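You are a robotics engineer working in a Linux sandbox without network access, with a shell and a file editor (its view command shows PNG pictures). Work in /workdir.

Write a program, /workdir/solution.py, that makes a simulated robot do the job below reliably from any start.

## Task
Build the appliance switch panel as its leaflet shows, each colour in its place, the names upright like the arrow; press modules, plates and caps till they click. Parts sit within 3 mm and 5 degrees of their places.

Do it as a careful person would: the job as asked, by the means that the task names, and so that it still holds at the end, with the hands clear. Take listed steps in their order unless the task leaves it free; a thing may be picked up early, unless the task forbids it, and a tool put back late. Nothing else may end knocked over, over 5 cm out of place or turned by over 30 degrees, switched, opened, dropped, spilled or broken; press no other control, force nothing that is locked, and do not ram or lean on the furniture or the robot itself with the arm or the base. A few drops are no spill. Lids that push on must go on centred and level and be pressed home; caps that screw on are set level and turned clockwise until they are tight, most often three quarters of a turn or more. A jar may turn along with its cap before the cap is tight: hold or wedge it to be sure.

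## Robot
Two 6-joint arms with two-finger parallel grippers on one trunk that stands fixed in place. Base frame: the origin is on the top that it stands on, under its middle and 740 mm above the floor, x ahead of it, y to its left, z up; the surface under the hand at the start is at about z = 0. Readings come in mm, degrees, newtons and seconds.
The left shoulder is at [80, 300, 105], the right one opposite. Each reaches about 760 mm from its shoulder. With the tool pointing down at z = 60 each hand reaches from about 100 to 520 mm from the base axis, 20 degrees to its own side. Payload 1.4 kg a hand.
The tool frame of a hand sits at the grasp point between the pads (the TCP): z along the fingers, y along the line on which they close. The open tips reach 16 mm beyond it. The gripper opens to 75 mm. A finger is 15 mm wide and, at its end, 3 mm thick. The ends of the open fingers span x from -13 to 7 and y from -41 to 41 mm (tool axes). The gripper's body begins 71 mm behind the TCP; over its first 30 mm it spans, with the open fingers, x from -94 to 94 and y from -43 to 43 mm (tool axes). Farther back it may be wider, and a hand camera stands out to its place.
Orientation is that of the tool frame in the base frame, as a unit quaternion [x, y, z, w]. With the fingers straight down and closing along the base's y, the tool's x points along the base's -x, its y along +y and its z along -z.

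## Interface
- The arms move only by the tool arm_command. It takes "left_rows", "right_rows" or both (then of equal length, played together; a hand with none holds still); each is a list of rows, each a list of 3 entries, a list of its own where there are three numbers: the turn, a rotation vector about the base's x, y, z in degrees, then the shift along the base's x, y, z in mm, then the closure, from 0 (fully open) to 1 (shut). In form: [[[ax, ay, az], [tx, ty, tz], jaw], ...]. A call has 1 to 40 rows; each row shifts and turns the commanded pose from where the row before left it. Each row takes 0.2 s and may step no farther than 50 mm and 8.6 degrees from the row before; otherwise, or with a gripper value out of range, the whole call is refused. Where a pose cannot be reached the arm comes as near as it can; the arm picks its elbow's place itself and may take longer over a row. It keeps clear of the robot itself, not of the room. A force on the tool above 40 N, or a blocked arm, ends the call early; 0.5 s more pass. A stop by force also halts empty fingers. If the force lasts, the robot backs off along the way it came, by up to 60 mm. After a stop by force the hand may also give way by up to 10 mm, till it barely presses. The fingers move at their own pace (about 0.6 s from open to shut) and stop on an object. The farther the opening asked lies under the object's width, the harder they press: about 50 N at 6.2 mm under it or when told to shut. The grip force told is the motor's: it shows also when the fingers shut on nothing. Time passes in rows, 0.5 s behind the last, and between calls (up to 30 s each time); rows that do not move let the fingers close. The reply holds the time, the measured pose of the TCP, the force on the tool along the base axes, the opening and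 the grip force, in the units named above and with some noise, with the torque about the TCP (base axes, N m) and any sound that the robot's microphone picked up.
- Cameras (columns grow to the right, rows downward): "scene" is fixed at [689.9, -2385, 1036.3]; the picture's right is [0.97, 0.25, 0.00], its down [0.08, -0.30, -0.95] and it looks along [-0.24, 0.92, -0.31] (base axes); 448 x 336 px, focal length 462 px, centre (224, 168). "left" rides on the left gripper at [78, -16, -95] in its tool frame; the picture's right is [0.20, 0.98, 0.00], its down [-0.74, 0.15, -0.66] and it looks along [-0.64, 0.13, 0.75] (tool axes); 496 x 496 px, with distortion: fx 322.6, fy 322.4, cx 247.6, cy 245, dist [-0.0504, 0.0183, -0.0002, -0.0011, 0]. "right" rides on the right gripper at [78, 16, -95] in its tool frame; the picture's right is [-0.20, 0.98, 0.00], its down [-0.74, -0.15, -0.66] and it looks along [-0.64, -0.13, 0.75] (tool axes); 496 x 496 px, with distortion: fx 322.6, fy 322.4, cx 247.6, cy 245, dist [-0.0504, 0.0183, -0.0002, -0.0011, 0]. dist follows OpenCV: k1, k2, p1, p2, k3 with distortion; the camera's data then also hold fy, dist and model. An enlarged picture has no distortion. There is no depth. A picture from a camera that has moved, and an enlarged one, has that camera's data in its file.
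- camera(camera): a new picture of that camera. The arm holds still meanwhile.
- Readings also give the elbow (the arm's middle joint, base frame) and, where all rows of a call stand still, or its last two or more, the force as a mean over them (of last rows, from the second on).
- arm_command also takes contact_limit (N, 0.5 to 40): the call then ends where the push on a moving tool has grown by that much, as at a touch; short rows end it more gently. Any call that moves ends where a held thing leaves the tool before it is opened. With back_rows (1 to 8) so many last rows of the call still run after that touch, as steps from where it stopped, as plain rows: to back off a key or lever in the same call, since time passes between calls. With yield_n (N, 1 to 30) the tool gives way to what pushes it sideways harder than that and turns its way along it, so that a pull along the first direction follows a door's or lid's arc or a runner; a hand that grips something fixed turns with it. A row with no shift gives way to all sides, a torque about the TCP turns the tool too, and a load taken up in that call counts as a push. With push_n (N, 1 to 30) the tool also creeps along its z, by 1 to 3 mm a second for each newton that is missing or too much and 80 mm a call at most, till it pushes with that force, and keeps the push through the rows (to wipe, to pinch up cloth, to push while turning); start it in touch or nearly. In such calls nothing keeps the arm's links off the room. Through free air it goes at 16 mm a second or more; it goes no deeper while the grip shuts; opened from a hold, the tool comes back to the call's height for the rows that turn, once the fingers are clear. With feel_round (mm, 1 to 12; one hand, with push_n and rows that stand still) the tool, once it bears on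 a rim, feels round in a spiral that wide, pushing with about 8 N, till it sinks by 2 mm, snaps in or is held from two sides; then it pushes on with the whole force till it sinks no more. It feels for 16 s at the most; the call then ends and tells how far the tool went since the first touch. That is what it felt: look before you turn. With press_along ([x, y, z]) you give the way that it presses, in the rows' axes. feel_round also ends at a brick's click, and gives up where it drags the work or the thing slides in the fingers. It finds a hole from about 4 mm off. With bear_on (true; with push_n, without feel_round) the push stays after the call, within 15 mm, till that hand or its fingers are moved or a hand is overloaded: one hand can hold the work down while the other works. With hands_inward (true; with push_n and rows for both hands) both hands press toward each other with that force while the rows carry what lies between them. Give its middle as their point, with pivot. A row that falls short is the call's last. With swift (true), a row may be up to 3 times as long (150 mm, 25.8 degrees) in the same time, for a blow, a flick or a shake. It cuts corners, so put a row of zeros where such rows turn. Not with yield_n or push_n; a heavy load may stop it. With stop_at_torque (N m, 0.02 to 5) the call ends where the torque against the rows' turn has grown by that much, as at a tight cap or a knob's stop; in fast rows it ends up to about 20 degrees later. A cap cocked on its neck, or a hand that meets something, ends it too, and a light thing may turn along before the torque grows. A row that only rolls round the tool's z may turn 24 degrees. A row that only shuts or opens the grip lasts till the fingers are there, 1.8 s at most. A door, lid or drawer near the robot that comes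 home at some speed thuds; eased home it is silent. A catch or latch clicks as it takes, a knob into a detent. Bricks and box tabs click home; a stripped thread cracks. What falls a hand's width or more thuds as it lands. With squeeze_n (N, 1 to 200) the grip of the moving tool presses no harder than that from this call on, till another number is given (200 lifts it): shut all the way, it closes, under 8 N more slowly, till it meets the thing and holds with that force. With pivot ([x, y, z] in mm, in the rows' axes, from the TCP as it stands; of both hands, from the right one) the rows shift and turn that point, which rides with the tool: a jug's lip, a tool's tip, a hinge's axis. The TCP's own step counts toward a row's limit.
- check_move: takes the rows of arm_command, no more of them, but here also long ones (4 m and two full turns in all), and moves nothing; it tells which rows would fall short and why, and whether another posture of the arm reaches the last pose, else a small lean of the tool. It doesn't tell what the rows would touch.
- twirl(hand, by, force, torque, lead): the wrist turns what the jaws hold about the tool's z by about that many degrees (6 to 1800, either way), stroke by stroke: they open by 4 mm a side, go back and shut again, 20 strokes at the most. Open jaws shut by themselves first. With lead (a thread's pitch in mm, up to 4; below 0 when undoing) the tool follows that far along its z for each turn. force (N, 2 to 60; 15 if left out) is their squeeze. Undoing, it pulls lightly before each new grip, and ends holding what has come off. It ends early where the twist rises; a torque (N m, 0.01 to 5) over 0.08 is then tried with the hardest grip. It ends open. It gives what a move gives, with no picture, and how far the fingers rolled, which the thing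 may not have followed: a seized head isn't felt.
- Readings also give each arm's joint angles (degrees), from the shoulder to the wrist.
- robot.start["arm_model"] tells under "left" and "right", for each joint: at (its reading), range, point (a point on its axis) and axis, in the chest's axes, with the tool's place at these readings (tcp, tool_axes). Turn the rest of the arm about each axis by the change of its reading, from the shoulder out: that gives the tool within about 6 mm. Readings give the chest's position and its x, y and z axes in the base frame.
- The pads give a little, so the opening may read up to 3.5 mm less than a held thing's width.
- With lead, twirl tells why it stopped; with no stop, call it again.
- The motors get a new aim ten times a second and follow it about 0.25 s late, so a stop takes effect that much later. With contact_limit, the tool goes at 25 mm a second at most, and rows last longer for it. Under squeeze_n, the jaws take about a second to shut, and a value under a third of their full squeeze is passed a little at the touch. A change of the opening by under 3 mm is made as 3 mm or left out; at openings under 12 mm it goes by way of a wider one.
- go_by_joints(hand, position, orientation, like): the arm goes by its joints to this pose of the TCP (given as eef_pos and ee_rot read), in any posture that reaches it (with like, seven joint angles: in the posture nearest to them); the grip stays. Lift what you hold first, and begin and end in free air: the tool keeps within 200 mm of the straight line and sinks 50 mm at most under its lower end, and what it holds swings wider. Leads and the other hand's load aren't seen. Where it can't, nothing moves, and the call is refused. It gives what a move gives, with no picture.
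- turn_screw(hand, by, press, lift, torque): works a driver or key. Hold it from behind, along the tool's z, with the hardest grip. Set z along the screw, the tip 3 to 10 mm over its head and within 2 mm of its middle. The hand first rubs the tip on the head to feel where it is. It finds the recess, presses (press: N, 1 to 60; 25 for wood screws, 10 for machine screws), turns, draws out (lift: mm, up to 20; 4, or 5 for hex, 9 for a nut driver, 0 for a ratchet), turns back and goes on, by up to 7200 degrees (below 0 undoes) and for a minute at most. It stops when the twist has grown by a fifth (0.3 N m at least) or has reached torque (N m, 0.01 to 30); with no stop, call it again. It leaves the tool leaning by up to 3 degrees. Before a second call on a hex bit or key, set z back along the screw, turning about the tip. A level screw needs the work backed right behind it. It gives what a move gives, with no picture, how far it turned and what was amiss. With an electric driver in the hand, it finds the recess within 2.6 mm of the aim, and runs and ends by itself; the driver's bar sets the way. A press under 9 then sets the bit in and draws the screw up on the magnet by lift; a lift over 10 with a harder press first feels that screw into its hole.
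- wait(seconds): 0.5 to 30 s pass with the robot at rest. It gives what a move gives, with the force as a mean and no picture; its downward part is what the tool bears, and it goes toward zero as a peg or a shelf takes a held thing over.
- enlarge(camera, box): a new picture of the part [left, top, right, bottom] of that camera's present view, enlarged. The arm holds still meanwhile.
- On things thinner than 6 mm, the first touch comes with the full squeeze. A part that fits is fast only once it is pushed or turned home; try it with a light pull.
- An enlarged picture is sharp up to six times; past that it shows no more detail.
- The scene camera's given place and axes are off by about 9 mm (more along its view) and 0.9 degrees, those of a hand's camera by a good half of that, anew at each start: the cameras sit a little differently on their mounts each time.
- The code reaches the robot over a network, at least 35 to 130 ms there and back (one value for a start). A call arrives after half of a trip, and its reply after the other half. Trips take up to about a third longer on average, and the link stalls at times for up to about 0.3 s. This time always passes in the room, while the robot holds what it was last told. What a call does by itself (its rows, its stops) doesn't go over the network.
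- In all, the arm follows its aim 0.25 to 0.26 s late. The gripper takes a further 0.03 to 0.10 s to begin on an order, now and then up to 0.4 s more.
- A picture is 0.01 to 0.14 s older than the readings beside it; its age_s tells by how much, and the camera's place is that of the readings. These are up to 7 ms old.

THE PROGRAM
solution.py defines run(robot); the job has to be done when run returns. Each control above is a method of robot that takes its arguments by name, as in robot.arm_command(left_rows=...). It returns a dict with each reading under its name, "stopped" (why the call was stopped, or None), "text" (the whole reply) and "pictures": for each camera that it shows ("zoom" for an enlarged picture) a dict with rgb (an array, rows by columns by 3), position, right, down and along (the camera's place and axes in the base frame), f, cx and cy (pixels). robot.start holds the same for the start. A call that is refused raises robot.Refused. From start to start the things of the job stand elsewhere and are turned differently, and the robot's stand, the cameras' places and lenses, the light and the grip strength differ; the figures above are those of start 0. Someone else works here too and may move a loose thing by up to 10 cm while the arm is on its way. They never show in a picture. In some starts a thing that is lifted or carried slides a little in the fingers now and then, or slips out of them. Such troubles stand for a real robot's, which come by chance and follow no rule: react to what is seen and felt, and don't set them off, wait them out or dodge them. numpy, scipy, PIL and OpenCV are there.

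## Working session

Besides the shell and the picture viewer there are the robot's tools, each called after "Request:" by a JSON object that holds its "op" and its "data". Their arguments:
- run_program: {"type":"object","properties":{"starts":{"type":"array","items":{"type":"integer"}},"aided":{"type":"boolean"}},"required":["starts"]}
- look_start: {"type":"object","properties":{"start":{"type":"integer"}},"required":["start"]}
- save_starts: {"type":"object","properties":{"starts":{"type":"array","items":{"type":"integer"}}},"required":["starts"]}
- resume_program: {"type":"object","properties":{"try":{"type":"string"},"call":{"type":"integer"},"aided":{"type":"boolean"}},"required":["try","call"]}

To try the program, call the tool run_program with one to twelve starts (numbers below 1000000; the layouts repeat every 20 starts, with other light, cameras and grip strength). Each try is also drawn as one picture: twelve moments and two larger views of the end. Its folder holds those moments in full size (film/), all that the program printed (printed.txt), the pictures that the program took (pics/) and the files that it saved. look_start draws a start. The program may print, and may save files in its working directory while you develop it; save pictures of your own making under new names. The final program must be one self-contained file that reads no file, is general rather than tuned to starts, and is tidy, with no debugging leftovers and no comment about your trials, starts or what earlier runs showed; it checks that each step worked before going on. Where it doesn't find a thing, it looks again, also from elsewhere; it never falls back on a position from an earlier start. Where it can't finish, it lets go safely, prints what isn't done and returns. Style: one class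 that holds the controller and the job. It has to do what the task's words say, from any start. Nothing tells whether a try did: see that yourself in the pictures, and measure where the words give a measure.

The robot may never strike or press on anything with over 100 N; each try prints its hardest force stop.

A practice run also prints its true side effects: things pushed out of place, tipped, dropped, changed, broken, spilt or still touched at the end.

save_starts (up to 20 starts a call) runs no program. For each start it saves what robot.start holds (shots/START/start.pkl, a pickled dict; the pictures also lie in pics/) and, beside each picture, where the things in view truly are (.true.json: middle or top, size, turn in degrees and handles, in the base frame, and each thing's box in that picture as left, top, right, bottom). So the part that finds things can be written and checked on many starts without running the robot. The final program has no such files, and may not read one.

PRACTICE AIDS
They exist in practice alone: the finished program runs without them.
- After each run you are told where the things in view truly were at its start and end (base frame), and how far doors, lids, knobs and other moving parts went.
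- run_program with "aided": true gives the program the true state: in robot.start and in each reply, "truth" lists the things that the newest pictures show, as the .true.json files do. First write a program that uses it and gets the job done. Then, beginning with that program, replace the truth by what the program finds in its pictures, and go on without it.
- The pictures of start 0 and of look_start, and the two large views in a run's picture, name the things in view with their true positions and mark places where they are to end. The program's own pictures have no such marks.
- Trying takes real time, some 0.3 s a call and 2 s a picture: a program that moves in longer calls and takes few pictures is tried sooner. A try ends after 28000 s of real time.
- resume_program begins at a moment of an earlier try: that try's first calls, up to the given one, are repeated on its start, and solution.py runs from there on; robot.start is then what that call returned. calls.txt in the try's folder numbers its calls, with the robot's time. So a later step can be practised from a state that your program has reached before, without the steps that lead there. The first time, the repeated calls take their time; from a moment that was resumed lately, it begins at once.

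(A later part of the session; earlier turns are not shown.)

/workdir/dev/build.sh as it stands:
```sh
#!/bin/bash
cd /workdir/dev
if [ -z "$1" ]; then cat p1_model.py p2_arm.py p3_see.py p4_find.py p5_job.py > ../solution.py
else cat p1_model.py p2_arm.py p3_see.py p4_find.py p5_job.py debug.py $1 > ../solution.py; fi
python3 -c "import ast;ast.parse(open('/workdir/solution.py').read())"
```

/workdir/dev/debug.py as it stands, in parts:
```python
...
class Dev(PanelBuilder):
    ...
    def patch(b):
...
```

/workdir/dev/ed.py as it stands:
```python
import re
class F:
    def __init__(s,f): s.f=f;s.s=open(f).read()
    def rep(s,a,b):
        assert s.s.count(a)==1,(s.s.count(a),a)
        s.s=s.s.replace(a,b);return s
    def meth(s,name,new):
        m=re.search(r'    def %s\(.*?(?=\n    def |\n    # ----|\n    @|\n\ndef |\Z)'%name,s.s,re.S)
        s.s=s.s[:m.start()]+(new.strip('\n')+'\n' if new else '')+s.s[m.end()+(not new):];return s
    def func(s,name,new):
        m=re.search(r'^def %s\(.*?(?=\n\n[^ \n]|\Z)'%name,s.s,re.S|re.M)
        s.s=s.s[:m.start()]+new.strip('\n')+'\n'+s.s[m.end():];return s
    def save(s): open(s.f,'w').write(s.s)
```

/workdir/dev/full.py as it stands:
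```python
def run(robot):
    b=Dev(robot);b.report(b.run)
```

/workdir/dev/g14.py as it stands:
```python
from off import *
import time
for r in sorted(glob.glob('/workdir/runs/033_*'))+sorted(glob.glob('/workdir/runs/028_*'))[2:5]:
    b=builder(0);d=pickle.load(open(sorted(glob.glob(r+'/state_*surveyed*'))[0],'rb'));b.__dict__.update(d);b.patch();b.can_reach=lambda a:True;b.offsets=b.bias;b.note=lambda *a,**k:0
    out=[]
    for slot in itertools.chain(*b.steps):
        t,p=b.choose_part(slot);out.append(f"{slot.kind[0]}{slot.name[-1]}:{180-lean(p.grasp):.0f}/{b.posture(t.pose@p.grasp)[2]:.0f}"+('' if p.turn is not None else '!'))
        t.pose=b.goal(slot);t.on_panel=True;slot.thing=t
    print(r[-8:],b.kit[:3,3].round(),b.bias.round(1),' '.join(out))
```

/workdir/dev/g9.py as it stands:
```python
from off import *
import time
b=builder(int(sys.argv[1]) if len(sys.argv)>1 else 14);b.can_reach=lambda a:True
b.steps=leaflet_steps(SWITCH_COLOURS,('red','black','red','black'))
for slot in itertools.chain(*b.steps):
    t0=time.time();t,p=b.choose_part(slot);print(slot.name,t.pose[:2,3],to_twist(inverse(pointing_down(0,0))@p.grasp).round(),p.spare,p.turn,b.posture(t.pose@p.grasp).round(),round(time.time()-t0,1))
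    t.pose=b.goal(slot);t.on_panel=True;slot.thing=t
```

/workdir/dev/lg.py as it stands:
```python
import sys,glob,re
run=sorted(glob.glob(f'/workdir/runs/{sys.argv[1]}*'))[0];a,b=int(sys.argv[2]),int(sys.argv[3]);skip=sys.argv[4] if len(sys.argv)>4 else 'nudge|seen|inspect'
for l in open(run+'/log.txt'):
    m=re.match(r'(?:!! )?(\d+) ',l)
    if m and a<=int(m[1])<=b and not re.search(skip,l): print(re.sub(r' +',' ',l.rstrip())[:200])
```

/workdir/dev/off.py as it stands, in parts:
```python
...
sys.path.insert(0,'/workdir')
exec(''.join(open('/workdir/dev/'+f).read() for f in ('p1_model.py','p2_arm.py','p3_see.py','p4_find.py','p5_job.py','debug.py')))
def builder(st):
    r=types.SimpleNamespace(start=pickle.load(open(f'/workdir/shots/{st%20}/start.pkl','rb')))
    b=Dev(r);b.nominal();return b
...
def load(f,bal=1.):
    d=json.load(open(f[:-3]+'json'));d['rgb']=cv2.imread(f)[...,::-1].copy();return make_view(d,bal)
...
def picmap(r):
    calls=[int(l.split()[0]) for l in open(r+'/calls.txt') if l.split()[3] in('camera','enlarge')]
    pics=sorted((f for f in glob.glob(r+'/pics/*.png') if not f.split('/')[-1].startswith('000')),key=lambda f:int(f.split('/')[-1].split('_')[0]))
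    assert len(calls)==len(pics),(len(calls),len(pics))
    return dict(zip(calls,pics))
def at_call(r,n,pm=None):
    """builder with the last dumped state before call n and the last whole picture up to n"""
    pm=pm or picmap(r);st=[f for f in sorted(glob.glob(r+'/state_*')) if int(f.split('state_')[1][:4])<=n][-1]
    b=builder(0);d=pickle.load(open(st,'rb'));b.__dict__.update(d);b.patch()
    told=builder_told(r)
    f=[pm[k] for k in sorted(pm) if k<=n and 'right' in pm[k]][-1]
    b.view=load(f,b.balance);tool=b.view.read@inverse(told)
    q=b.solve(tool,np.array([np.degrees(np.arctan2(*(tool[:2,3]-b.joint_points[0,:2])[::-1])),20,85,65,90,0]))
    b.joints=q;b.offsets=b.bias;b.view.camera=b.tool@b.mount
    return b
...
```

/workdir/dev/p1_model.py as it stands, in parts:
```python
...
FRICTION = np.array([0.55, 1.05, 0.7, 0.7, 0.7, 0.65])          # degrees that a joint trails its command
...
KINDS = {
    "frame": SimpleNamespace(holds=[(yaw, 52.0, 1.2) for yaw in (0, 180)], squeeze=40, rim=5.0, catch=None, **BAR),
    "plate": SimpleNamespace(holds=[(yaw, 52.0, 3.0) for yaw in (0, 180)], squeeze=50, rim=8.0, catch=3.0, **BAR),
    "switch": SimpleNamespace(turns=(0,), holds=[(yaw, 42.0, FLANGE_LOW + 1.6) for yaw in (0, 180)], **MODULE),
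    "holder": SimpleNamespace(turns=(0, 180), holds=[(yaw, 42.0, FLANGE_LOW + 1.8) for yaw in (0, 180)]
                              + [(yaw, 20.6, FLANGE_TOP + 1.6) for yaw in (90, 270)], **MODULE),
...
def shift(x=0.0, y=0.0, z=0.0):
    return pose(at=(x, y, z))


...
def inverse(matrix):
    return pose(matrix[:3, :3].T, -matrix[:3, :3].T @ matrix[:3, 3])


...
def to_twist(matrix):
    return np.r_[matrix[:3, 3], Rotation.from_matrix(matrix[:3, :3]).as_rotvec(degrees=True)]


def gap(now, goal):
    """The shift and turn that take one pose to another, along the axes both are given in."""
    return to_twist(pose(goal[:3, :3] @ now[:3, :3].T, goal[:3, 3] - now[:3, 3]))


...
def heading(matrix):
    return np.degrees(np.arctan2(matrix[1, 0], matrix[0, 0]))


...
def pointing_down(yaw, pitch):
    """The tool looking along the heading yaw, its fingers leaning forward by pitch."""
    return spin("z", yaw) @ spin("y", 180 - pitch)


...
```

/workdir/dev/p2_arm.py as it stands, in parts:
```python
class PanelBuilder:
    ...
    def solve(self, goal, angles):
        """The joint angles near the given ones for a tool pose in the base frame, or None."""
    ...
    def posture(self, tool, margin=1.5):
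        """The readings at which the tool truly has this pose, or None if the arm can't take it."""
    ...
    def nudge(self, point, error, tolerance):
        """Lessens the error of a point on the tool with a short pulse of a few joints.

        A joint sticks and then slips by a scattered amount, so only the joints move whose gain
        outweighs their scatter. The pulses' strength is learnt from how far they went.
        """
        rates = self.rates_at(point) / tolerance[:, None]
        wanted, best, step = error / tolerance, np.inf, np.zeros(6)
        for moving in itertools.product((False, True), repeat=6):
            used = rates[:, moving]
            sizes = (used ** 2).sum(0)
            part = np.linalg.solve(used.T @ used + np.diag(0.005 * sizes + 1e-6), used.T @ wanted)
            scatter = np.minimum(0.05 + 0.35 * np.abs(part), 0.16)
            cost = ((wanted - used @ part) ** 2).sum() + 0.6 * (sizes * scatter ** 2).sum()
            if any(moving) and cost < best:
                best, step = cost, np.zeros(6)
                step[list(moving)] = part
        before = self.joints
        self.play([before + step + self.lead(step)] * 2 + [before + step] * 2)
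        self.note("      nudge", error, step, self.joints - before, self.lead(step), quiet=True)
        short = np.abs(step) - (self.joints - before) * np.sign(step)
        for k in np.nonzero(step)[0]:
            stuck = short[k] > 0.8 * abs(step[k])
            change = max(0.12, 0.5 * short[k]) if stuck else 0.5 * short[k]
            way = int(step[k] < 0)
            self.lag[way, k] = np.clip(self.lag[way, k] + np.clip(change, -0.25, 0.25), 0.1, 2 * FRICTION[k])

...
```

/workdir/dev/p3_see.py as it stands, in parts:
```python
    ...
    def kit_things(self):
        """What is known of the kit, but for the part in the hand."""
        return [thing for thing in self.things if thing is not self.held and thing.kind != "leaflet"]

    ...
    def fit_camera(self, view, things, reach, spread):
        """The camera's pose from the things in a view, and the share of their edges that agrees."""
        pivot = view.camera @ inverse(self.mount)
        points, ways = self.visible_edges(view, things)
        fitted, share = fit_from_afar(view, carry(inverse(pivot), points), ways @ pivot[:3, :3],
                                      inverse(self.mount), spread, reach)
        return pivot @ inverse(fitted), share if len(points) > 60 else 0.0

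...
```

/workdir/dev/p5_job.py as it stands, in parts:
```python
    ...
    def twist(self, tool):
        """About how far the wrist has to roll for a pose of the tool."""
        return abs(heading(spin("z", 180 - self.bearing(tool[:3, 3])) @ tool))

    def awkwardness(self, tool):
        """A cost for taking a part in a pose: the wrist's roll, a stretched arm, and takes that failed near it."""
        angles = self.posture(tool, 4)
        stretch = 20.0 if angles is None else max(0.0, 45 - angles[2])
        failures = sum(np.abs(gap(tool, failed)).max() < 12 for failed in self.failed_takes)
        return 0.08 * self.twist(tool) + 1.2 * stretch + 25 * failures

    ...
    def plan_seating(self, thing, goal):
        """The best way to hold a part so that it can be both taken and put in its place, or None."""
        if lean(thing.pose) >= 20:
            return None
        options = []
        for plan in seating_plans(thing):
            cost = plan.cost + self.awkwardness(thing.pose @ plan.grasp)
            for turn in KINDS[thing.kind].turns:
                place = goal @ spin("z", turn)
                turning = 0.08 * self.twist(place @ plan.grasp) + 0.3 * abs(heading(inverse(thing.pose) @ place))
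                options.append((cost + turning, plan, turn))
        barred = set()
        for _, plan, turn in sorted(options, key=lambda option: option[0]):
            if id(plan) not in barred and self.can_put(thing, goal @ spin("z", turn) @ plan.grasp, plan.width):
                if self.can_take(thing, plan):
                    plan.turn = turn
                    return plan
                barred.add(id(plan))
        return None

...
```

```bash
cd /workdir/dev; cat > /tmp/e.py <<'E'
from ed import F
f=F('p5_job.py')
f.meth('awkwardness','''
    def awkwardness(self, tool):
        """A cost for taking a part in a pose of the tool: the wrist's roll, and takes that failed near it."""
        failures = sum(np.abs(gap(tool, failed)).max() < 12 for failed in self.failed_takes)
        return 0.08 * self.twist(tool) + 25 * failures
''')
f.rep('''            cost = plan.cost + self.awkwardness(thing.pose @ plan.grasp)
            for turn in KINDS[thing.kind].turns:
''','''            angles = self.posture(thing.pose @ plan.grasp, 4)
            if angles is None:
                continue
            stretch = max(0.0, 45 - angles[2])      # a nearly straight arm follows small commands badly
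            cost = plan.cost + self.awkwardness(thing.pose @ plan.grasp) + 1.2 * stretch
            for turn in KINDS[thing.kind].turns:
''')
f.save()
E
PYTHONPATH=. python3 /tmp/e.py; python3 g9.py | tail -9; cat g10.py; cat t8.py
```

```text
plate 2 [285.  90.] [  9.   0. -20.   0. -35.   0.] 16 0 [ -8.  53.  51.  47. 110.  32.] 0.2
black fuse 4 [-165.   -9.] [ -0.  -0. -34.  -0.   0. -60.] 16 0 [ 33.   0. 122.  58.  90.  18.] 0.2
red fuse 3 [-165.   27.] [ -0.  -0. -34.  -0.   0. -60.] 16 0 [ 35.   8. 114.  58.  90.  20.] 0.2
black fuse 2 [-165.   99.] [ -0.  -0. -34.  -0.   0. -60.] 16 0 [37. 22. 95. 62. 90. 22.] 0.2
red fuse 1 [-165.   63.] [ -0.  -0. -34.  -0.   0. -60.] 16 0 [ 36.  15. 105.  60.  90.  21.] 0.2
cap 4 [163.4 -22. ] [ -0.  -0. -23.  -0.   0. -30.] 16 0 [-15.  44.  64.  72.  90.  -0.] 0.1
cap 3 [163.4  21. ] [ -0.  -0. -23.  -0.   0. -30.] 16 0 [-11.  51.  51.  78.  90.   4.] 0.2
cap 2 [163.4  64. ] [  1.  -1. -23.  -1.  -5. -30.] 16 0 [-7. 53. 48. 74. 91.  8.] 0.2
cap 1 [163.4 107. ] [ -0.  -3. -24.  -8.  -8. -90.] 16 0 [ -1.  55.  43.  75.  83. -46.] 0.5
from off import *
import time
rng=np.random.default_rng(int(sys.argv[2]) if len(sys.argv)>2 else 0)
kind=sys.argv[1]
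def scene():
    b=builder(0);b.can_reach=lambda a:np.linalg.norm(b.forward(a)[:2,3])>200
    b.steps=leaflet_steps(['red','yellow','green','blue'],['red','black','red','black']);b.things.append(new_thing('leaflet',shift(-30,160)))
    for s in itertools.chain(*b.steps):
        t=next(t for t in b.loose_parts() if t.kind==s.kind and t.colour==s.colour)
        if s.kind==kind: return b,s,t
        t.pose=s.place;t.on_panel=True;s.thing=t
for k in range(int(sys.argv[3]) if len(sys.argv)>3 else 12):
    b,s,t=scene();home=t.pose[:2,3].copy();t0=time.time()
    for o in b.loose_parts():
        if o is not t and o.kind==kind: o.colour='x'
    b.things=[o for o in b.things if o is not t]
    while True:
        R=rests(kind);p=home+rng.normal(size=2)*40;t.pose=shift(*p,rng.choice([0,12,34.1]))@spin('z',rng.uniform(0,360))@R[rng.integers(1,len(R)) if len(R)>1 else 0]
        if b.stands_free(t,0.2): break
    b.things.insert(0,t);out=[str(carry(t.pose,t.shape.corners.mean(0)).round())+f' l{lean(t.pose):.0f}']
    for it in range(5):
        c=b.choose_part(s)
        if c is None: out.append('NOPLAN');break
        plan=c[1]
        if plan.turn is not None: out.append('SEAT');break
        b.held,b.grip=t,inverse(plan.grasp);b.reply=dict(b.reply,right_gripper_width=plan.width-1)
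        if kind=='fuse' and lean(b.grip)<90: b.grip=b.grip@OTHER_END
        place=b.choose_spot(s);b.held=None
        if place is None: out.append('NOSPOT');break
        out.append(f'c{plan.cost:.0f}>{place[:3,3].round()} l{lean(place):.0f} hand{180-lean(place@inverse(b.grip)):.0f}')
        opts=[grounded(t.shape,r@spin('z',q)) for r in rests(kind) for q in (0,180)]
        r=min(opts,key=lambda r:np.linalg.norm(r[2,:3]-place[2,:3]));d=place[:3,:3]@r[:3,:3].T
        m=carry(place,(t.shape.corners.min(0)+t.shape.corners.max(0))/2)
        t.pose=shift(m[0],m[1],12 if abs(m[1])<125 else 0)@spin('z',np.degrees(np.arctan2(d[1,0]-d[0,1],d[0,0]+d[1,1])))@r
    print(' | '.join(out),f'{time.time()-t0:.0f}s',flush=True)
import os
class Drop(Dev):
    drops={}
    def arrive(self,slot,turn):
        d=self.drops.pop(slot.name,None)
        if d is None: return super().arrive(slot,turn)
        x,y,z,yaw,ang=d
        self.straight(shift(z=16)@self.tool,4.)
        t=shift(x,y,z)@pointing_down(self.bearing((x,y))+yaw,ang)@shift(z=-16)
        self.travel(t);self.look();self.straight(t)
        t=self.held;self.held=None;self.set_opening(self.opening+14);self.play([self.joints]*5);self.held=t
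        raise LookupError
    def go(self,names):
        self.prepare()
        for slot in itertools.chain(*self.steps):
            if slot.name in names:
                if slot.name in self.drops:
                    first=self.choose_part(slot)[0]
                    for t in self.loose_parts():
                        if t.kind==slot.kind and t is not first: t.colour='x'
                try: self.fill(slot);self.check_latches(slot)
                except RuntimeError as e:
                    self.note('FAILED',e);self.withdraw()
        self.look_at((0,0));self.overlay('end')
def run(robot):
    b=Drop(robot);n=int(os.getcwd().split('start')[-1].split('/')[0])%4 if 'start' in os.getcwd() else 0
    b.drops={0:{'black fuse 4':(60,-170,30,0,45),'cap 4':(100,-170,30,0,55)},
             1:{'black fuse 4':(-135,30,55,0,40),'cap 4':(135,-40,60,20,55)},
             2:{'black fuse 4':(-60,-112,50,-40,40),'cap 4':(95,-20,70,0,55)},
             3:{'black fuse 4':(-95,-20,65,0,45),'cap 4':(190,-160,40,-30,55)}}[n]
    b.report(lambda:b.go(['frame 2','holder 4','black fuse 4','cap 4']))
```

```bash
cd /workdir/dev; ./build.sh full.py; python3 -c "import ast;ast.parse(open('../solution.py').read())"
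```

```text
(no output)
```

Request:
{"op": "run_program", "data": {"starts": [407,427,408,406,412,413,415,417]}}

```text
start 407: the program ran to its end; ended at 1350 s after 1240 calls; force stops 0; side effects: none; picture: runs/034_start407/film.png
truly, at the start (base frame, mm): grid frame middle [219.0, -14.0, 24.0], turned -45.0 degrees; grid frame middle [158.0, -75.0, 24.0], turned -45.0 degrees; front plate middle [622.0, -417.0, 26.0], turned -45.0 degrees; front plate middle [561.0, -478.0, 26.0], turned -45.0 degrees; red switch module middle [495.0, -537.0, 31.0], turned -45.0 degrees; fuse holder middle [184.0, -226.0, 31.0], turned -45.0 degrees; yellow switch module middle [410.0, -453.0, 31.0], turned -45.0 degrees; fuse holder middle [141.0, -184.0, 31.0], turned -45.0 degrees; green switch module middle [537.0, -580.0, 31.0], turned -45.0 degrees; fuse holder middle [99.0, -141.0, 31.0], turned -45.0 degrees; blue switch module middle [453.0, -495.0, 31.0], turned -45.0 degrees; fuse holder middle [57.0, -99.0, 31.0], turned -45.0 degrees; fuse cap middle [548.0, -319.0, 20.0], turned -45.0 degrees; tiled switch panel middle [357.0, -279.0, 42.0], turned -45.0 degrees; switch kit board middle [357.0, -279.0, 13.0], turned -45.0 degrees; switch panel leaflet middle [560.0, -94.0, 133.0], turned -45.0 degrees
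truly, at the end (base frame, mm): grid frame middle [329.0, -308.0, 70.0], turned -45.0 degrees; grid frame middle [386.0, -251.0, 70.0], turned -45.0 degrees; front plate middle [329.0, -308.0, 79.0], turned -45.0 degrees; front plate middle [386.0, -251.0, 79.0], turned -45.0 degrees; red switch module middle [356.0, -222.0, 70.0], turned -45.0 degrees; fuse holder middle [319.0, -298.0, 70.0], turned -45.0 degrees; fuse cap middle [359.0, -337.0, 97.0], turned -45.0 degrees; yellow switch module middle [375.0, -241.0, 71.0], turned -46.0 degrees; fuse holder middle [358.0, -338.0, 70.0], turned -45.0 degrees; fuse cap middle [339.0, -317.0, 97.0], turned -43.0 degrees; green switch module middle [395.0, -261.0, 70.0], turned -45.0 degrees; fuse holder middle [339.0, -318.0, 70.0], turned -45.0 degrees; fuse cap middle [319.0, -298.0, 97.0], turned -44.0 degrees; blue switch module middle [415.0, -281.0, 70.0], turned -45.0 degrees; fuse holder middle [299.0, -278.0, 70.0], turned -45.0 degrees; fuse cap middle [299.0, -278.0, 97.0], turned -42.0 degrees
113 freely frame 0.67 0.78 [-1.22  0.06  2.37  0.27  1.31  0.11]
!! 115 arm_command 142.2 stopped in row 11 (right hand): the held thing left the tool; the commanded pose is now the measured one ['heard: thud']
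116 SLIPPED frame 2 [-285.   90.  138.]
116 AGAIN frame 2 [array([-285.,   90.,  138.])]
126 found frame None [-285.   90.   20.    0.   -0.   -0.] 0.89 False
138 freely frame 0.68 0.77 [-1.14  0.01  2.22  0.21  1.18  0.16]
626 look False 0.33
626 look by plate 0.26
626    align False 0 [  1.24   0.59 -11.63   0.72  -0.18  -0.03] 0.61
626 AGAIN plate 1 [array([285.,   4.,  20.])]
638 found plate None [284.   1.  20.  -0.  -0.   1.] 0.86 False
The panel is built.
END placed 20 calls 1240 pics 551 clock 1345.2 real 2514 cpu 261

start 427: the program ran to its end; ended at 1456 s after 1236 calls; force stops 0; side effects: none; picture: runs/034_start427/film.png
truly, at the start (base frame, mm): grid frame middle [219.0, -14.0, 24.0], turned -45.0 degrees; grid frame middle [158.0, -75.0, 24.0], turned -45.0 degrees; front plate middle [622.0, -417.0, 26.0], turned -45.0 degrees; front plate middle [561.0, -478.0, 26.0], turned -45.0 degrees; red switch module middle [495.0, -537.0, 31.0], turned -45.0 degrees; fuse holder middle [184.0, -226.0, 31.0], turned -45.0 degrees; yellow switch module middle [410.0, -453.0, 31.0], turned -45.0 degrees; fuse holder middle [141.0, -184.0, 31.0], turned -45.0 degrees; green switch module middle [537.0, -580.0, 31.0], turned -45.0 degrees; fuse holder middle [99.0, -141.0, 31.0], turned -45.0 degrees; blue switch module middle [453.0, -495.0, 31.0], turned -45.0 degrees; fuse holder middle [57.0, -99.0, 31.0], turned -45.0 degrees; fuse cap middle [548.0, -319.0, 20.0], turned -45.0 degrees; tiled switch panel middle [357.0, -279.0, 42.0], turned -45.0 degrees; switch kit board middle [357.0, -279.0, 13.0], turned -45.0 degrees; switch panel leaflet middle [560.0, -94.0, 133.0], turned -45.0 degrees
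truly, at the end (base frame, mm): grid frame middle [329.0, -308.0, 70.0], turned -45.0 degrees; grid frame middle [386.0, -251.0, 70.0], turned -45.0 degrees; front plate middle [329.0, -307.0, 80.0], turned -45.0 degrees; front plate middle [386.0, -251.0, 79.0], turned -45.0 degrees; red switch module middle [356.0, -222.0, 71.0], turned -46.0 degrees; fuse holder middle [319.0, -298.0, 70.0], turned -45.0 degrees; fuse cap middle [339.0, -317.0, 97.0], turned -45.0 degrees; yellow switch module middle [376.0, -241.0, 70.0], turned -45.0 degrees; fuse holder middle [339.0, -317.0, 70.0], turned -45.0 degrees; fuse cap middle [359.0, -337.0, 97.0], turned -45.0 degrees; green switch module middle [395.0, -261.0, 71.0], turned -46.0 degrees; fuse holder middle [299.0, -278.0, 70.0], turned -45.0 degrees; fuse cap middle [319.0, -298.0, 97.0], turned -45.0 degrees; blue switch module middle [415.0, -281.0, 70.0], turned -45.0 degrees; fuse holder middle [359.0, -337.0, 70.0], turned -45.0 degrees; fuse cap middle [299.0, -278.0, 97.0], turned -45.0 degrees
119 found holder None [-340.  -86.   12.    0.    0.    0.] 0.7 False
131 freely frame 0.65 0.77 [-1.46 -0.11  2.37 -0.01  1.19  0.23]
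178 freely frame 0.67 0.71 [ 0.41 -0.21 -1.09 -0.75 -0.71  0.13]
198 look by switch 0.29
198    align False
198 AGAIN blue switch 4 [array([220., -85.,  12.])]
210 found switch blue [228. -56.  12.  -0.   0.  -2.] 0.83 False
The panel is built.
END placed 20 calls 1236 pics 548 clock 1453.0 real 2628 cpu 346

start 408: the program ran to its end; ended at 1278 s after 1130 calls; force stops 0; side effects: none; picture: runs/034_start408/film.png
truly, at the start (base frame, mm): grid frame middle [219.0, -14.0, 24.0], turned -45.0 degrees; grid frame middle [158.0, -75.0, 24.0], turned -45.0 degrees; front plate middle [622.0, -417.0, 26.0], turned -45.0 degrees; front plate middle [561.0, -478.0, 26.0], turned -45.0 degrees; red switch module middle [495.0, -537.0, 31.0], turned -45.0 degrees; fuse cap middle [457.0, -410.0, 20.0], turned -45.0 degrees; yellow switch module middle [410.0, -453.0, 31.0], turned -45.0 degrees; fuse cap middle [487.0, -380.0, 20.0], turned -45.0 degrees; green switch module middle [537.0, -580.0, 31.0], turned -45.0 degrees; blue switch module middle [453.0, -495.0, 31.0], turned -45.0 degrees; switch panel leaflet middle [464.0, -29.0, 133.0], turned -47.0 degrees; tiled switch panel middle [357.0, -279.0, 42.0], turned -45.0 degrees; switch kit board middle [357.0, -279.0, 13.0], turned -45.0 degrees
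truly, at the end (base frame, mm): grid frame middle [385.0, -251.0, 70.0], turned -45.0 degrees; grid frame middle [329.0, -308.0, 70.0], turned -45.0 degrees; front plate middle [329.0, -308.0, 79.0], turned -45.0 degrees; front plate middle [386.0, -251.0, 79.0], turned -45.0 degrees; red switch module middle [356.0, -222.0, 70.0], turned -46.0 degrees; fuse holder middle [299.0, -278.0, 70.0], turned -45.0 degrees; fuse cap middle [319.0, -298.0, 97.0], turned -45.0 degrees; yellow switch module middle [376.0, -241.0, 70.0], turned -44.0 degrees; fuse holder middle [358.0, -337.0, 70.0], turned -45.0 degrees; fuse cap middle [359.0, -337.0, 97.0], turned -45.0 degrees; green switch module middle [395.0, -261.0, 70.0], turned -45.0 degrees; fuse holder middle [319.0, -298.0, 70.0], turned -45.0 degrees; fuse cap middle [339.0, -317.0, 97.0], turned -44.0 degrees; blue switch module middle [415.0, -281.0, 70.0], turned -44.0 degrees; fuse holder middle [339.0, -318.0, 70.0], turned -45.0 degrees; fuse cap middle [299.0, -278.0, 97.0], turned -45.0 degrees
The panel is built.
END placed 20 calls 1130 pics 511 clock 1273.6 real 2355 cpu 232

start 406: the program ran to its end; ended at 1356 s after 1248 calls; force stops 0; side effects: none; picture: runs/034_start406/film.png
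truly, at the start (base frame, mm): grid frame middle [219.0, -14.0, 24.0], turned -45.0 degrees; grid frame middle [158.0, -75.0, 24.0], turned -45.0 degrees; front plate middle [622.0, -417.0, 26.0], turned -45.0 degrees; front plate middle [561.0, -478.0, 26.0], turned -45.0 degrees; red switch module middle [495.0, -537.0, 31.0], turned -45.0 degrees; fuse holder middle [184.0, -226.0, 31.0], turned -45.0 degrees; fuse cap middle [457.0, -410.0, 20.0], turned -45.0 degrees; yellow switch module middle [410.0, -453.0, 31.0], turned -45.0 degrees; fuse holder middle [141.0, -184.0, 31.0], turned -45.0 degrees; fuse cap middle [487.0, -380.0, 20.0], turned -45.0 degrees; green switch module middle [537.0, -580.0, 31.0], turned -45.0 degrees; fuse holder middle [99.0, -141.0, 31.0], turned -45.0 degrees; fuse cap middle [518.0, -349.0, 20.0], turned -45.0 degrees; blue switch module middle [453.0, -495.0, 31.0], turned -45.0 degrees; fuse holder middle [57.0, -99.0, 31.0], turned -45.0 degrees; fuse cap middle [548.0, -319.0, 20.0], turned -45.0 degrees
truly, at the end (base frame, mm): grid frame middle [385.0, -251.0, 70.0], turned -45.0 degrees; grid frame middle [329.0, -308.0, 70.0], turned -45.0 degrees; front plate middle [386.0, -251.0, 79.0], turned -45.0 degrees; front plate middle [329.0, -308.0, 79.0], turned -46.0 degrees; red switch module middle [356.0, -222.0, 71.0], turned -46.0 degrees; fuse holder middle [319.0, -298.0, 70.0], turned -45.0 degrees; fuse cap middle [359.0, -337.0, 97.0], turned -46.0 degrees; yellow switch module middle [376.0, -241.0, 70.0], turned -46.0 degrees; fuse holder middle [339.0, -318.0, 70.0], turned -45.0 degrees; fuse cap middle [339.0, -318.0, 97.0], turned -44.0 degrees; green switch module middle [395.0, -261.0, 70.0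], turned -46.0 degrees; fuse holder middle [299.0, -278.0, 70.0], turned -44.0 degrees; fuse cap middle [319.0, -298.0, 97.0], turned -46.0 degrees; blue switch module middle [415.0, -281.0, 70.0], turned -45.0 degrees; fuse holder middle [358.0, -338.0, 70.0], turned -44.0 degrees; fuse cap middle [299.0, -278.0, 97.0], turned -48.0 degrees
!! 104 arm_command 121.4 stopped in row 5 (right hand): the held thing left the tool; the commanded pose is now the measured one []
105 SLIPPED frame 2 [-285.    2.   35.]
105 AGAIN frame 2 [array([-285.,    2.,   35.])]
116 found frame None [-285.    4.   20.    0.    0.    0.] 0.88 False
204    align False 30 [ 0.86  0.47  0.14 -0.29  0.31  0.04] 0.83
214 STALLED frame 2 (0, 0) 2.5
518 look by holder 0.26
518    align False
518 AGAIN holder 3 [array([-220.,  -85.,   12.])]
530 found holder None [-227.  -55.   12.    0.    0.    1.] 0.85 False
The panel is built.
END placed 20 calls 1248 pics 559 clock 1351.2 real 2523 cpu 254

start 412: the program ran to its end; ended at 1245 s after 1118 calls; force stops 0; side effects: none; picture: runs/034_start412/film.png
truly, at the start (base frame, mm): grid frame middle [219.0, -14.0, 24.0], turned -45.0 degrees; grid frame middle [158.0, -75.0, 24.0], turned -45.0 degrees; front plate middle [622.0, -417.0, 26.0], turned -45.0 degrees; front plate middle [561.0, -478.0, 26.0], turned -45.0 degrees; red switch module middle [495.0, -537.0, 31.0], turned -45.0 degrees; fuse holder middle [184.0, -226.0, 31.0], turned -45.0 degrees; yellow switch module middle [410.0, -453.0, 31.0], turned -45.0 degrees; fuse holder middle [141.0, -184.0, 31.0], turned -45.0 degrees; green switch module middle [537.0, -580.0, 31.0], turned -45.0 degrees; fuse holder middle [99.0, -141.0, 31.0], turned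 -45.0 degrees; blue switch module middle [453.0, -495.0, 31.0], turned -45.0 degrees; fuse holder middle [57.0, -99.0, 31.0], turned -45.0 degrees; tiled switch panel middle [357.0, -279.0, 42.0], turned -45.0 degrees; switch kit board middle [357.0, -279.0, 13.0], turned -45.0 degrees
truly, at the end (base frame, mm): grid frame middle [329.0, -307.0, 70.0], turned -45.0 degrees; grid frame middle [385.0, -251.0, 70.0], turned -45.0 degrees; front plate middle [386.0, -251.0, 79.0], turned -45.0 degrees; front plate middle [329.0, -307.0, 79.0], turned -45.0 degrees; red switch module middle [355.0, -222.0, 70.0], turned -46.0 degrees; fuse holder middle [319.0, -298.0, 70.0], turned -45.0 degrees; fuse cap middle [359.0, -337.0, 97.0], turned -45.0 degrees; yellow switch module middle [375.0, -241.0, 71.0], turned -45.0 degrees; fuse holder middle [358.0, -337.0, 70.0], turned -45.0 degrees; fuse cap middle [339.0, -317.0, 97.0], turned -44.0 degrees; green switch module middle [395.0, -261.0, 70.0], turned -46.0 degrees; fuse holder middle [299.0, -278.0, 70.0], turned -45.0 degrees; fuse cap middle [319.0, -297.0, 97.0], turned -44.0 degrees; blue switch module middle [415.0, -281.0, 71.0], turned -45.0 degrees; fuse holder middle [339.0, -318.0, 70.0], turned -45.0 degrees; fuse cap middle [299.0, -278.0, 97.0], turned -45.0 degrees
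812 freely fuse 0.69 0.77 [-0.72 -1.52  2.41 -0.75 -0.95  0.02]
The panel is built.
END placed 20 calls 1118 pics 498 clock 1240.6 real 2312 cpu 219

start 413: the program ran to its end; ended at 1337 s after 1126 calls; force stops 0; side effects: none; picture: runs/034_start413/film.png
truly, at the start (base frame, mm): grid frame middle [219.0, -14.0, 24.0], turned -45.0 degrees; grid frame middle [158.0, -75.0, 24.0], turned -45.0 degrees; front plate middle [622.0, -417.0, 26.0], turned -45.0 degrees; front plate middle [561.0, -478.0, 26.0], turned -45.0 degrees; red switch module middle [495.0, -537.0, 31.0], turned -45.0 degrees; fuse holder middle [184.0, -226.0, 31.0], turned -45.0 degrees; yellow switch module middle [410.0, -453.0, 31.0], turned -45.0 degrees; fuse holder middle [141.0, -184.0, 31.0], turned -45.0 degrees; green switch module middle [537.0, -580.0, 31.0], turned -45.0 degrees; blue switch module middle [453.0, -495.0, 31.0], turned -45.0 degrees; tiled switch panel middle [357.0, -279.0, 42.0], turned -45.0 degrees; switch kit board middle [357.0, -279.0, 13.0], turned -45.0 degrees; switch panel leaflet middle [561.0, -114.0, 133.0], turned -41.0 degrees
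truly, at the end (base frame, mm): grid frame middle [386.0, -251.0, 70.0], turned -45.0 degrees; grid frame middle [329.0, -308.0, 70.0], turned -45.0 degrees; front plate middle [386.0, -251.0, 79.0], turned -46.0 degrees; front plate middle [329.0, -307.0, 79.0], turned -46.0 degrees; red switch module middle [356.0, -221.0, 70.0], turned -46.0 degrees; fuse holder middle [299.0, -278.0, 70.0], turned -46.0 degrees; fuse cap middle [359.0, -337.0, 97.0], turned -45.0 degrees; yellow switch module middle [375.0, -241.0, 70.0], turned -46.0 degrees; fuse holder middle [358.0, -337.0, 70.0], turned -45.0 degrees; fuse cap middle [339.0, -317.0, 97.0], turned -44.0 degrees; green switch module middle [395.0, -261.0, 70.0], turned -46.0 degrees; fuse holder middle [319.0, -298.0, 70.0], turned -45.0 degrees; fuse cap middle [299.0, -278.0, 97.0], turned -46.0 degrees; blue switch module middle [415.0, -281.0, 70.0], turned -45.0 degrees; fuse holder middle [339.0, -318.0, 70.0], turned -45.0 degrees; fuse cap middle [319.0, -297.0, 97.0], turned -44.0 degrees
478 freely holder 0.62 0.81 [-1.52  0.54  1.75  0.86  1.07  0.47]
The panel is built.
END placed 20 calls 1126 pics 507 clock 1331.7 real 2401 cpu 221

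start 415: the program ran to its end; ended at 1279 s after 1161 calls; force stops 0; side effects: none; picture: runs/034_start415/film.png
truly, at the start (base frame, mm): grid frame middle [219.0, -14.0, 24.0], turned -45.0 degrees; grid frame middle [158.0, -75.0, 24.0], turned -45.0 degrees; front plate middle [622.0, -417.0, 26.0], turned -45.0 degrees; front plate middle [561.0, -478.0, 26.0], turned -45.0 degrees; red switch module middle [495.0, -537.0, 31.0], turned -45.0 degrees; fuse holder middle [184.0, -226.0, 31.0], turned -45.0 degrees; fuse cap middle [457.0, -410.0, 20.0], turned -45.0 degrees; yellow switch module middle [410.0, -453.0, 31.0], turned -45.0 degrees; fuse holder middle [141.0, -184.0, 31.0], turned -45.0 degrees; fuse cap middle [487.0, -380.0, 20.0], turned -45.0 degrees; green switch module middle [537.0, -580.0, 31.0], turned -45.0 degrees; fuse holder middle [99.0, -141.0, 31.0], turned -45.0 degrees; fuse cap middle [518.0, -349.0, 20.0], turned -45.0 degrees; blue switch module middle [453.0, -495.0, 31.0], turned -45.0 degrees; fuse holder middle [57.0, -99.0, 31.0], turned -45.0 degrees; fuse cap middle [548.0, -319.0, 20.0], turned -45.0 degrees
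truly, at the end (base frame, mm): grid frame middle [385.0, -251.0, 70.0], turned -45.0 degrees; grid frame middle [329.0, -308.0, 70.0], turned -45.0 degrees; front plate middle [329.0, -307.0, 79.0], turned -46.0 degrees; front plate middle [386.0, -251.0, 79.0], turned -45.0 degrees; red switch module middle [356.0, -221.0, 70.0], turned -45.0 degrees; fuse holder middle [319.0, -298.0, 70.0], turned -46.0 degrees; fuse cap middle [359.0, -337.0, 97.0], turned -45.0 degrees; yellow switch module middle [376.0, -241.0, 70.0], turned -45.0 degrees; fuse holder middle [358.0, -337.0, 70.0], turned -45.0 degrees; fuse cap middle [339.0, -317.0, 97.0], turned -44.0 degrees; green switch module middle [395.0, -261.0, 70.0], turned -45.0 degrees; fuse holder middle [339.0, -318.0, 70.0], turned -45.0 degrees; fuse cap middle [319.0, -298.0, 97.0], turned -44.0 degrees; blue switch module middle [415.0, -281.0, 70.0], turned -46.0 degrees; fuse holder middle [299.0, -278.0, 70.0], turned -46.0 degrees; fuse cap middle [299.0, -278.0, 97.0], turned -45.0 degrees
545 freely holder 0.68 0.79 [ 0.72 -0.82  1.31 -0.09 -1.46 -0.83]
1130 held [-0.04  0.76  0.09  4.82  0.09 -0.09] 0.73 0.82 13.6
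The panel is built.
END placed 20 calls 1161 pics 523 clock 1274.4 real 2494 cpu 241

start 417: the program ran to its end; ended at 1281 s after 1147 calls; force stops 0; side effects: none; picture: runs/034_start417/film.png
truly, at the start (base frame, mm): grid frame middle [219.0, -14.0, 24.0], turned -45.0 degrees; grid frame middle [158.0, -75.0, 24.0], turned -45.0 degrees; front plate middle [622.0, -417.0, 26.0], turned -45.0 degrees; front plate middle [561.0, -478.0, 26.0], turned -45.0 degrees; red switch module middle [495.0, -537.0, 31.0], turned -45.0 degrees; fuse holder middle [184.0, -226.0, 31.0], turned -45.0 degrees; fuse cap middle [457.0, -410.0, 20.0], turned -45.0 degrees; yellow switch module middle [410.0, -453.0, 31.0], turned -45.0 degrees; fuse holder middle [141.0, -184.0, 31.0], turned -45.0 degrees; fuse cap middle [487.0, -380.0, 20.0], turned -45.0 degrees; green switch module middle [537.0, -580.0, 31.0], turned -45.0 degrees; fuse holder middle [99.0, -141.0, 31.0], turned -45.0 degrees; fuse cap middle [518.0, -349.0, 20.0], turned -45.0 degrees; blue switch module middle [453.0, -495.0, 31.0], turned -45.0 degrees; fuse holder middle [57.0, -99.0, 31.0], turned -45.0 degrees; fuse cap middle [548.0, -319.0, 20.0], turned -45.0 degrees
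truly, at the end (base frame, mm): grid frame middle [385.0, -251.0, 70.0], turned -45.0 degrees; grid frame middle [329.0, -308.0, 70.0], turned -45.0 degrees; front plate middle [386.0, -251.0, 79.0], turned -46.0 degrees; front plate middle [329.0, -307.0, 79.0], turned -46.0 degrees; red switch module middle [356.0, -221.0, 71.0], turned -46.0 degrees; fuse holder middle [319.0, -298.0, 70.0], turned -45.0 degrees; fuse cap middle [319.0, -298.0, 97.0], turned -45.0 degrees; yellow switch module middle [375.0, -241.0, 71.0], turned -46.0 degrees; fuse holder middle [359.0, -337.0, 70.0], turned -46.0 degrees; fuse cap middle [359.0, -337.0, 97.0], turned -47.0 degrees; green switch module middle [395.0, -261.0, 71.0], turned -45.0 degrees; fuse holder middle [299.0, -278.0, 70.0], turned -44.0 degrees; fuse cap middle [339.0, -317.0, 97.0], turned -46.0 degrees; blue switch module middle [415.0, -281.0, 71.0], turned -45.0 degrees; fuse holder middle [339.0, -318.0, 70.0], turned -46.0 degrees; fuse cap middle [299.0, -278.0, 97.0], turned -43.0 degrees
371 freely holder 0.7 0.76 [-1.24  0.42  0.15  0.74  2.3   0.39]
461 look by holder 0.15
461    align False
461 AGAIN holder 2 [array([-160.,  -85.,   12.])]
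473 found holder None [-222.  -82.   12.    0.   -0.    0.] 0.75 False
!! 652 arm_command 769.0 None ['heard: pop']
The panel is built.
END placed 20 calls 1147 pics 513 clock 1277.4 real 2308 cpu 236
```

```bash
cd /workdir/dev; python3 lg.py 034_start407 612 660 'seen|inspect|rival|freely'; echo; python3 lg.py 034_start417 636 680 'seen|inspect|rival|freely|nudge'; python3 lg.py 034_start406 196 222 'seen|inspect|rival|freely'
```

```text
617 sits holder 1 [ 0.83 0.81 0. -0. 0. -0.36] 0.8
618 part plate 1 [283. 3. 20. -0. 0. -0.] [-277. 3. -40. 0. -25. 0.] 52.0 16 0
622 refit plate [ 1.48 0.16 0. -0. -0. 0.05] 0.83
624 refit plate [ 0.48 0.96 -0. 0. 0. 0.15] 0.74
625 nudge [ 1.24 0.59 -11.63 0.72 -0.18 -0.03] [ 0. 0. 2.53 -2.21 0. 0.14] [-0.04 -1.82 5.29 -3.91 -0.15 0.1 ] [-0. -0. 0.71 -0.74 -0. 0.69]
626 look False 0.33
626 look by plate 0.26
626 align False 0 [ 1.24 0.59 -11.63 0.72 -0.18 -0.03] 0.61
626 AGAIN plate 1 [array([285., 4., 20.])]
633 panel [ 1.04 0.16 -0. 0. 0. 0.09] 0.84
638 found plate None [284. 1. 20. -0. -0. 1.] 0.86 False
639 part plate 1 [284. 1. 20. -0. -0. 1.] [-274. 1. -39. -0. -40. -1.] 52.0 16 0
642 refit plate [ 0.77 0.22 0. -0. -0. 0.24] 0.85
644 refit plate [-0. -0.06 0. -0. -0. -0.05] 0.74
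645 nudge [ 3.59 -1.98 -1.62 -0.48 -0.47 -0.12] [ 0. 0.4 0. -0.76 0.99 -0.47] [ 0.09 0.34 0.01 -0.4 0.89 -0.39] [-0. 1.04 -0. -0.67 0.7 -0.65]
646 align True 1 [ 1.27 0.3 0.49 0.34 -0.08 0.12] 0.75
648 refit plate [-0.02 -0.06 0. -0. -0. -0.11] 0.71
649 nudge [ 1.06 -0.04 -7.91 0.02 0.43 -0.01] [ 0. 0. 2.07 -2.63 0.12 -0.07] [ 0.05 -0.03 1.87 -1.95 0.05 -0.01] [-0. -0. 0.67 -0.86 0.76 -0.69]
651 nudge [ 2.35 0.73 -0.42 -0.05 0.51 -0.04] [ 0. 0.2 0. -0.69 0. -0.48] [ 0.06 -0.05 0.05 -0.79 0. -0.38] [-0. 1.06 -0. -1.11 -0. -0.81]
653 nudge [-0.39 -0.52 -2.04 -0.18 1.19 -0.34] [0. 0.19 0. 0.11 0. 0. ] [-0. 0. 0.01 0. 0. 0. ] [-0. 1.19 -0. 0.7 -0. -0. ]
655 nudge [-0.23 -0.47 -1.97 -0.18 1.14 -0.36] [0. 0.2 0. 0.07 0. 0. ] [-0. 0.22 -0.05 0.27 -0.03 -0.05] [-0. 1.31 -0. 0.82 -0. -0. ]
656 align True 4 [ 0.81 0.11 0.27 0.05 0.76 -0.38] 0.74
658 closed 51.2 54.3 [ 0.94 0.15 0.08 -0.42 -0. 0.01] 0.72

637 refit plate [-0.58 -0.86 0. -0. -0. -0.11] 0.82
639 refit plate [ 0.27 0.27 0. -0. -0. 0.02] 0.71
641 align True 1 [-0.59 -0.1 -2.12 0.4 -0.31 0.28] 0.78
643 refit plate [-0.17 -0.05 0. 0. -0. -0.04] 0.61
651 align True 4 [ 0.38 0.28 -0.54 0.62 -0.89 0.16] 0.77
!! 652 arm_command 769.0 None ['heard: pop']
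653 closed 51.2 46.9 [ 0.26 0.44 0.08 -0.22 -0.4 -0.27] 0.71
!! 654 arm_command 771.6 None ['heard: snap']
658 held [-0.45 -0.26 0.35 0.11 0.25 0.21] 0.74 0.71 51.2
660 held [-0.34 0.24 0.18 -0.32 0.19 -0.15] 0.77 0.74 51.2
665 align True 2 [ 0.45 -0.04 1.25 0.15 -0.4 -0.02] 0.67
680 align True 7 [ 0.41 -0.2 0.08 0.13 -0.34 0. ] 0.69
680 held [-0.22 0.02 0.06 0.11 0.11 0.02] 0.78 0.77 51.2
197 nudge [ 0.84 0.39 0.11 -0.31 0.32 0.05] [ 0. 0. 0. -0.19 0.06 0. ] [ 0.07 0.03 -0.02 -0.03 -0.01 -0.04] [-0. -0. -0. -1.4 1.4 -0. ]
199 nudge [ 0.83 0.39 0.1 -0.3 0.31 0.04] [ 0. 0. 0. -0.19 0.06 0. ] [ 0.03 -0. -0. 0. 0.01 0.01] [-0. -0. -0. -1.4 1.4 -0. ]
201 nudge [ 0.83 0.42 0.15 -0.3 0.32 0.05] [ 0. 0. 0. -0.19 0.05 0. ] [-0.11 -0.03 0.04 -0.02 -0. 0.02] [-0. -0. -0. -1.4 1.4 -0. ]
203 nudge [ 0.84 0.43 0.13 -0.3 0.31 0.04] [ 0. 0. 0. -0.2 0.05 0. ] [-0.11 -0.01 -0.01 0.01 0. 0. ] [-0. -0. -0. -1.4 1.4 -0. ]
204 align False 30 [ 0.86 0.47 0.14 -0.29 0.31 0.04] 0.83
206 held [ 0.01 -0.06 -0.27 -0.2 0.02 0.03] 0.76 0.75 50.8
207 align True 0 [ 0.59 0.4 -1.04 0.72 -0.71 -0.02] 0.81
209 nudge [ 0.58 0.4 -1.04 0.7 -0.69 -0.01] [ 0. 0.11 0. -0.18 0. 0. ] [ 0.13 0.16 0.03 -0.28 -0.04 -0.02] [-0. 0.97 -0. -1.4 -0. -0. ]
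210 align True 1 [-0.14 -0.31 -0.01 0.57 -0.56 -0. ] 0.81
210 held [ 0.07 -0.05 -0.2 0.05 -0.1 0.05] 0.8 0.76 50.8
214 sunk frame off [-0.91 -0.1 2.5 -1.14 1.59 0.04] fit [-0.58 -0.2 2.03 -1.46 0.39 0.16] 0.8 F None 50.8
214 STALLED frame 2 (0, 0) 2.5
216 held [ 0.2 -0.02 -0.15 -0.11 -0.92 0.04] 0.77 0.8 50.8
218 nudge [ 0.72 0.67 -0.33 1. -0.08 -0.06] [-0.4 0. 0.11 -0.4 -0.7 -0.38] [-0.57 -0.01 0.52 -0.5 -0.96 -0.5 ] [-0.55 -0. 0.7 -1.35 -0.72 -0.7 ]
219 align True 1 [ 0.68 0.98 1.49 -0.06 -0.39 0.11] 0.83
221 nudge [ 0.67 0.99 1.49 -0.06 -0.39 0.1 ] [ 0. -0.34 0. -0.21 -0.11 0. ] [-0.11 -0.33 0.03 -0.35 -0.24 0.01] [-0. -1.27 -0. -1.3 -0.59 -0. ]
222 align True 1 [ 0.05 -0.16 -0.11 -0.4 -0.27 0.1 ] 0.83
222 held [ 0.06 -0.04 -0.12 -0.01 -0.07 0.05] 0.8 0.77 50.8
```

```bash
cd /workdir/dev; cat > g15.py <<'E'
from off import *
r='/workdir/runs/034_start407';pm=picmap(r)
f=[f for f in sorted(glob.glob(r+'/state_*')) if int(f.split('state_')[1][:4])<=618][-1];print(f)
b=builder(0);b.__dict__.update(pickle.load(open(f,'rb')));b.patch()
print(b.kit[:3,3],heading(b.kit),b.bias,b.offsets)
for pitch in (25,30,35):
  for z in (23,45):
    T=shift(285,4,z)@pointing_down(0,pitch)@shift(z=-16)
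    o=b.offsets;a=b.posture(T);b.offsets=b.bias;print(pitch,z,a,b.posture(T));b.offsets=o
for n in (622,624,626,642,644,656):
    c=at_call(r,n,pm);c.reply=dict(c.reply,right_gripper_width=68.);q=c.joints
    cam,s=c.fit_camera(c.view,c.kit_things(),44,(8,8,8,3,3,3));T=cam@inverse(c.mount)
    print(n,q,'tool',to_twist(inverse(pointing_down(0,0))@T),round(s,2),'offsets',c.solve(c.kit@T,q+c.bias)-q if c.solve(c.kit@T,q+c.bias) is not None else None)
E
python3 g15.py
```

```text
/workdir/runs/034_start407/state_0615_placed.pkl
[ 380.18 -283.05    4.01] -45.2130829036418 [ 0.    0.29 -1.69 -3.68  1.57  2.16] [ 0.34  0.49 -1.97 -3.83  2.01  2.54]
25 23 [-17.65  57.28  40.23  65.41  99.66  22.99] [-17.31  57.47  39.95  65.25 100.1   23.36]
25 45 [-17.64  60.21  29.49  73.21  99.67  23.  ] [-17.3   60.41  29.21  73.06 100.1   23.37]
30 23 [-16.81  49.37  56.27  52.81 102.16  22.73] [-16.48  49.57  55.99  52.66 102.59  23.11]
30 45 [-16.8   49.68  50.72  58.06 102.16  22.74] [-16.47  49.87  50.44  57.9  102.6   23.12]
35 23 [-15.96  43.95  67.71  42.29 104.69  22.26] [-15.62  44.15  67.44  42.14 105.13  22.64]
35 45 [-15.94  43.51  63.47  46.98 104.7   22.27] [-15.6   43.7   63.19  46.83 105.13  22.65]
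622 [-17.11  50.21  31.82  71.22 100.17  23.03] tool [-272.69    1.65 -140.38   -4.35  -34.04    0.45] 0.78 offsets [ 0.02 -5.24  9.07 -9.6   1.77  1.99]
624 [-17.22  64.36  23.15  77.48 100.06  23.34] tool [-276.12    2.66  -70.66   -0.58  -25.84    0.19] 0.55 offsets [-0.14 -6.72  7.89 -9.57  1.48  2.26]
626 [-17.29  62.14  28.68  73.38  99.9   23.42] tool [-269.88   -3.59  -42.12    0.22  -21.88   -1.41] 0.52 offsets [-0.72 -3.28  5.85 -6.43  0.06  0.55]
642 [-14.88  38.71  57.04  53.69 106.59  21.91] tool [-269.87    3.48 -131.48   -0.81  -39.18   -0.68] 0.74 offsets [ 0.03  0.1  -1.66 -3.39  1.3   1.85]
644 [-14.95  38.73  73.97  36.38 106.68  21.71] tool [-270.85    3.19  -58.09   -0.82  -39.42   -0.75] 0.7 offsets [ 0.01 -0.36 -1.03 -3.48  1.23  1.84]
656 [-14.82  39.17  78.29  30.54 107.47  20.92] tool [-273.33    1.31  -38.87   -0.25  -40.69   -1.17] 0.68 offsets [-0.11 -0.4  -1.01 -3.45  1.3   1.72]
```

```bash
cd /workdir/dev; mkdir -p ../old/v034; cp p?_*.py ../old/v034/; cat > /tmp/e.py <<'E'
from ed import F
f=F('p5_job.py')
f.rep('''            angles = self.posture(thing.pose @ plan.grasp, 4)
            if angles is None:
                continue
            stretch''','''            angles = self.posture(shift(z=20) @ thing.pose @ plan.grasp, 1)
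            if angles is None:
                continue
            stretch''')
f.save()
f=F('p2_arm.py')
f.rep("0.1, 2 * FRICTION[k])","0.1, FRICTION[k] + 1.2)")
f.save()
E
PYTHONPATH=. python3 /tmp/e.py; python3 g14.py; ./build.sh full.py
```

```text
start402 [ 365. -280.    4.] [-0.  -0.1 -1.  -0.9  0.9  3.4] f1:0/109 f2:0/129 s4:5/55 s3:30/54 s2:0/73 s1:20/60 h4:0/142 h3:0/125 h2:0/138 h1:0/141 p1:25/52 p2:40/59 f4:0/93 f3:0/112 f2:0/121 f1:0/103 c4:5/60 c3:0/61 c2:10/58 c1:15/50
start406 [ 368. -279.   -3.] [ 0.   0.7 -0.6 -2.4 -0.3  0.9] f1:0/108 f2:0/128 s4:5/53 s3:30/52 s2:0/71 s1:20/58 h4:0/125 h3:0/141 h2:0/138 h1:0/141 p1:40/57 p2:25/49 f4:0/92 f3:0/103 f2:0/120 f1:0/112 c4:0/58 c3:20/57 c2:5/58 c1:10/55
start407 [ 380. -283.    3.] [ 0.   0.2 -1.3 -4.1  1.5  2.1] f1:0/128 f2:0/108 s4:10/59 s3:35/59 s2:0/67 s1:20/51 h4:0/141 h3:0/137 h2:0/141 h1:0/126 p1:30/56 p2:40/49 f4:0/90 f3:0/101 f2:0/119 f1:0/110 c4:5/51 c3:5/64 c2:10/48 c1:20/50
start408 [ 345. -282.   -0.] [ 0.   0.4  0.2  2.5  0.9 -0.4] f1:0/111 f2:0/130 s4:0/51 s3:30/61 s2:0/78 s1:15/54 h4:0/143 h3:0/125 h2:0/142 h1:0/141 p1:25/60 p2:35/56 f4:0/97 f3:0/107 f2:0/124 f1:0/116 c4:0/56 c3:5/54 c2:0/68 c1:10/50
start207 [ 380. -283.    3.] [ 0.   0.2 -1.5 -3.9  1.4  2.2] f1:0/128 f2:0/108 s4:10/59 s3:35/59 s2:0/67 s1:20/51 h4:0/141 h3:0/137 h2:0/126 h1:0/141 p1:30/56 p2:40/49 f4:0/90 f3:0/101 f2:0/119 f1:0/111 c4:5/64 c3:5/51 c2:10/48 c1:20/51
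start209 [ 353. -276.   -2.] [-0.   0.8 -0.3  0.4 -1.1  1.7] f1:0/129 f2:0/109 s4:5/59 s3:30/57 s2:0/75 s1:15/50 h4:0/142 h3:0/124 h2:0/141 h1:0/139 p1:35/51 p2:25/56 f4:0/94 f3:0/104 f2:0/121 f1:0/113 c4:0/64 c3:0/52 c2:0/52 c1:5/49
start211 [ 362. -279.    1.] [ 0.   0.3 -0.8 -0.7 -0.   0.8] f1:0/109 f2:0/129 s4:5/56 s3:30/54 s2:0/73 s1:20/60 h4:0/142 h3:0/125 h2:0/139 h1:0/141 p1:35/47 p2:25/53 f4:0/93 f3:0/104 f2:0/121 f1:0/113 c4:0/62 c3:10/58 c2:15/51 c1:5/61
```

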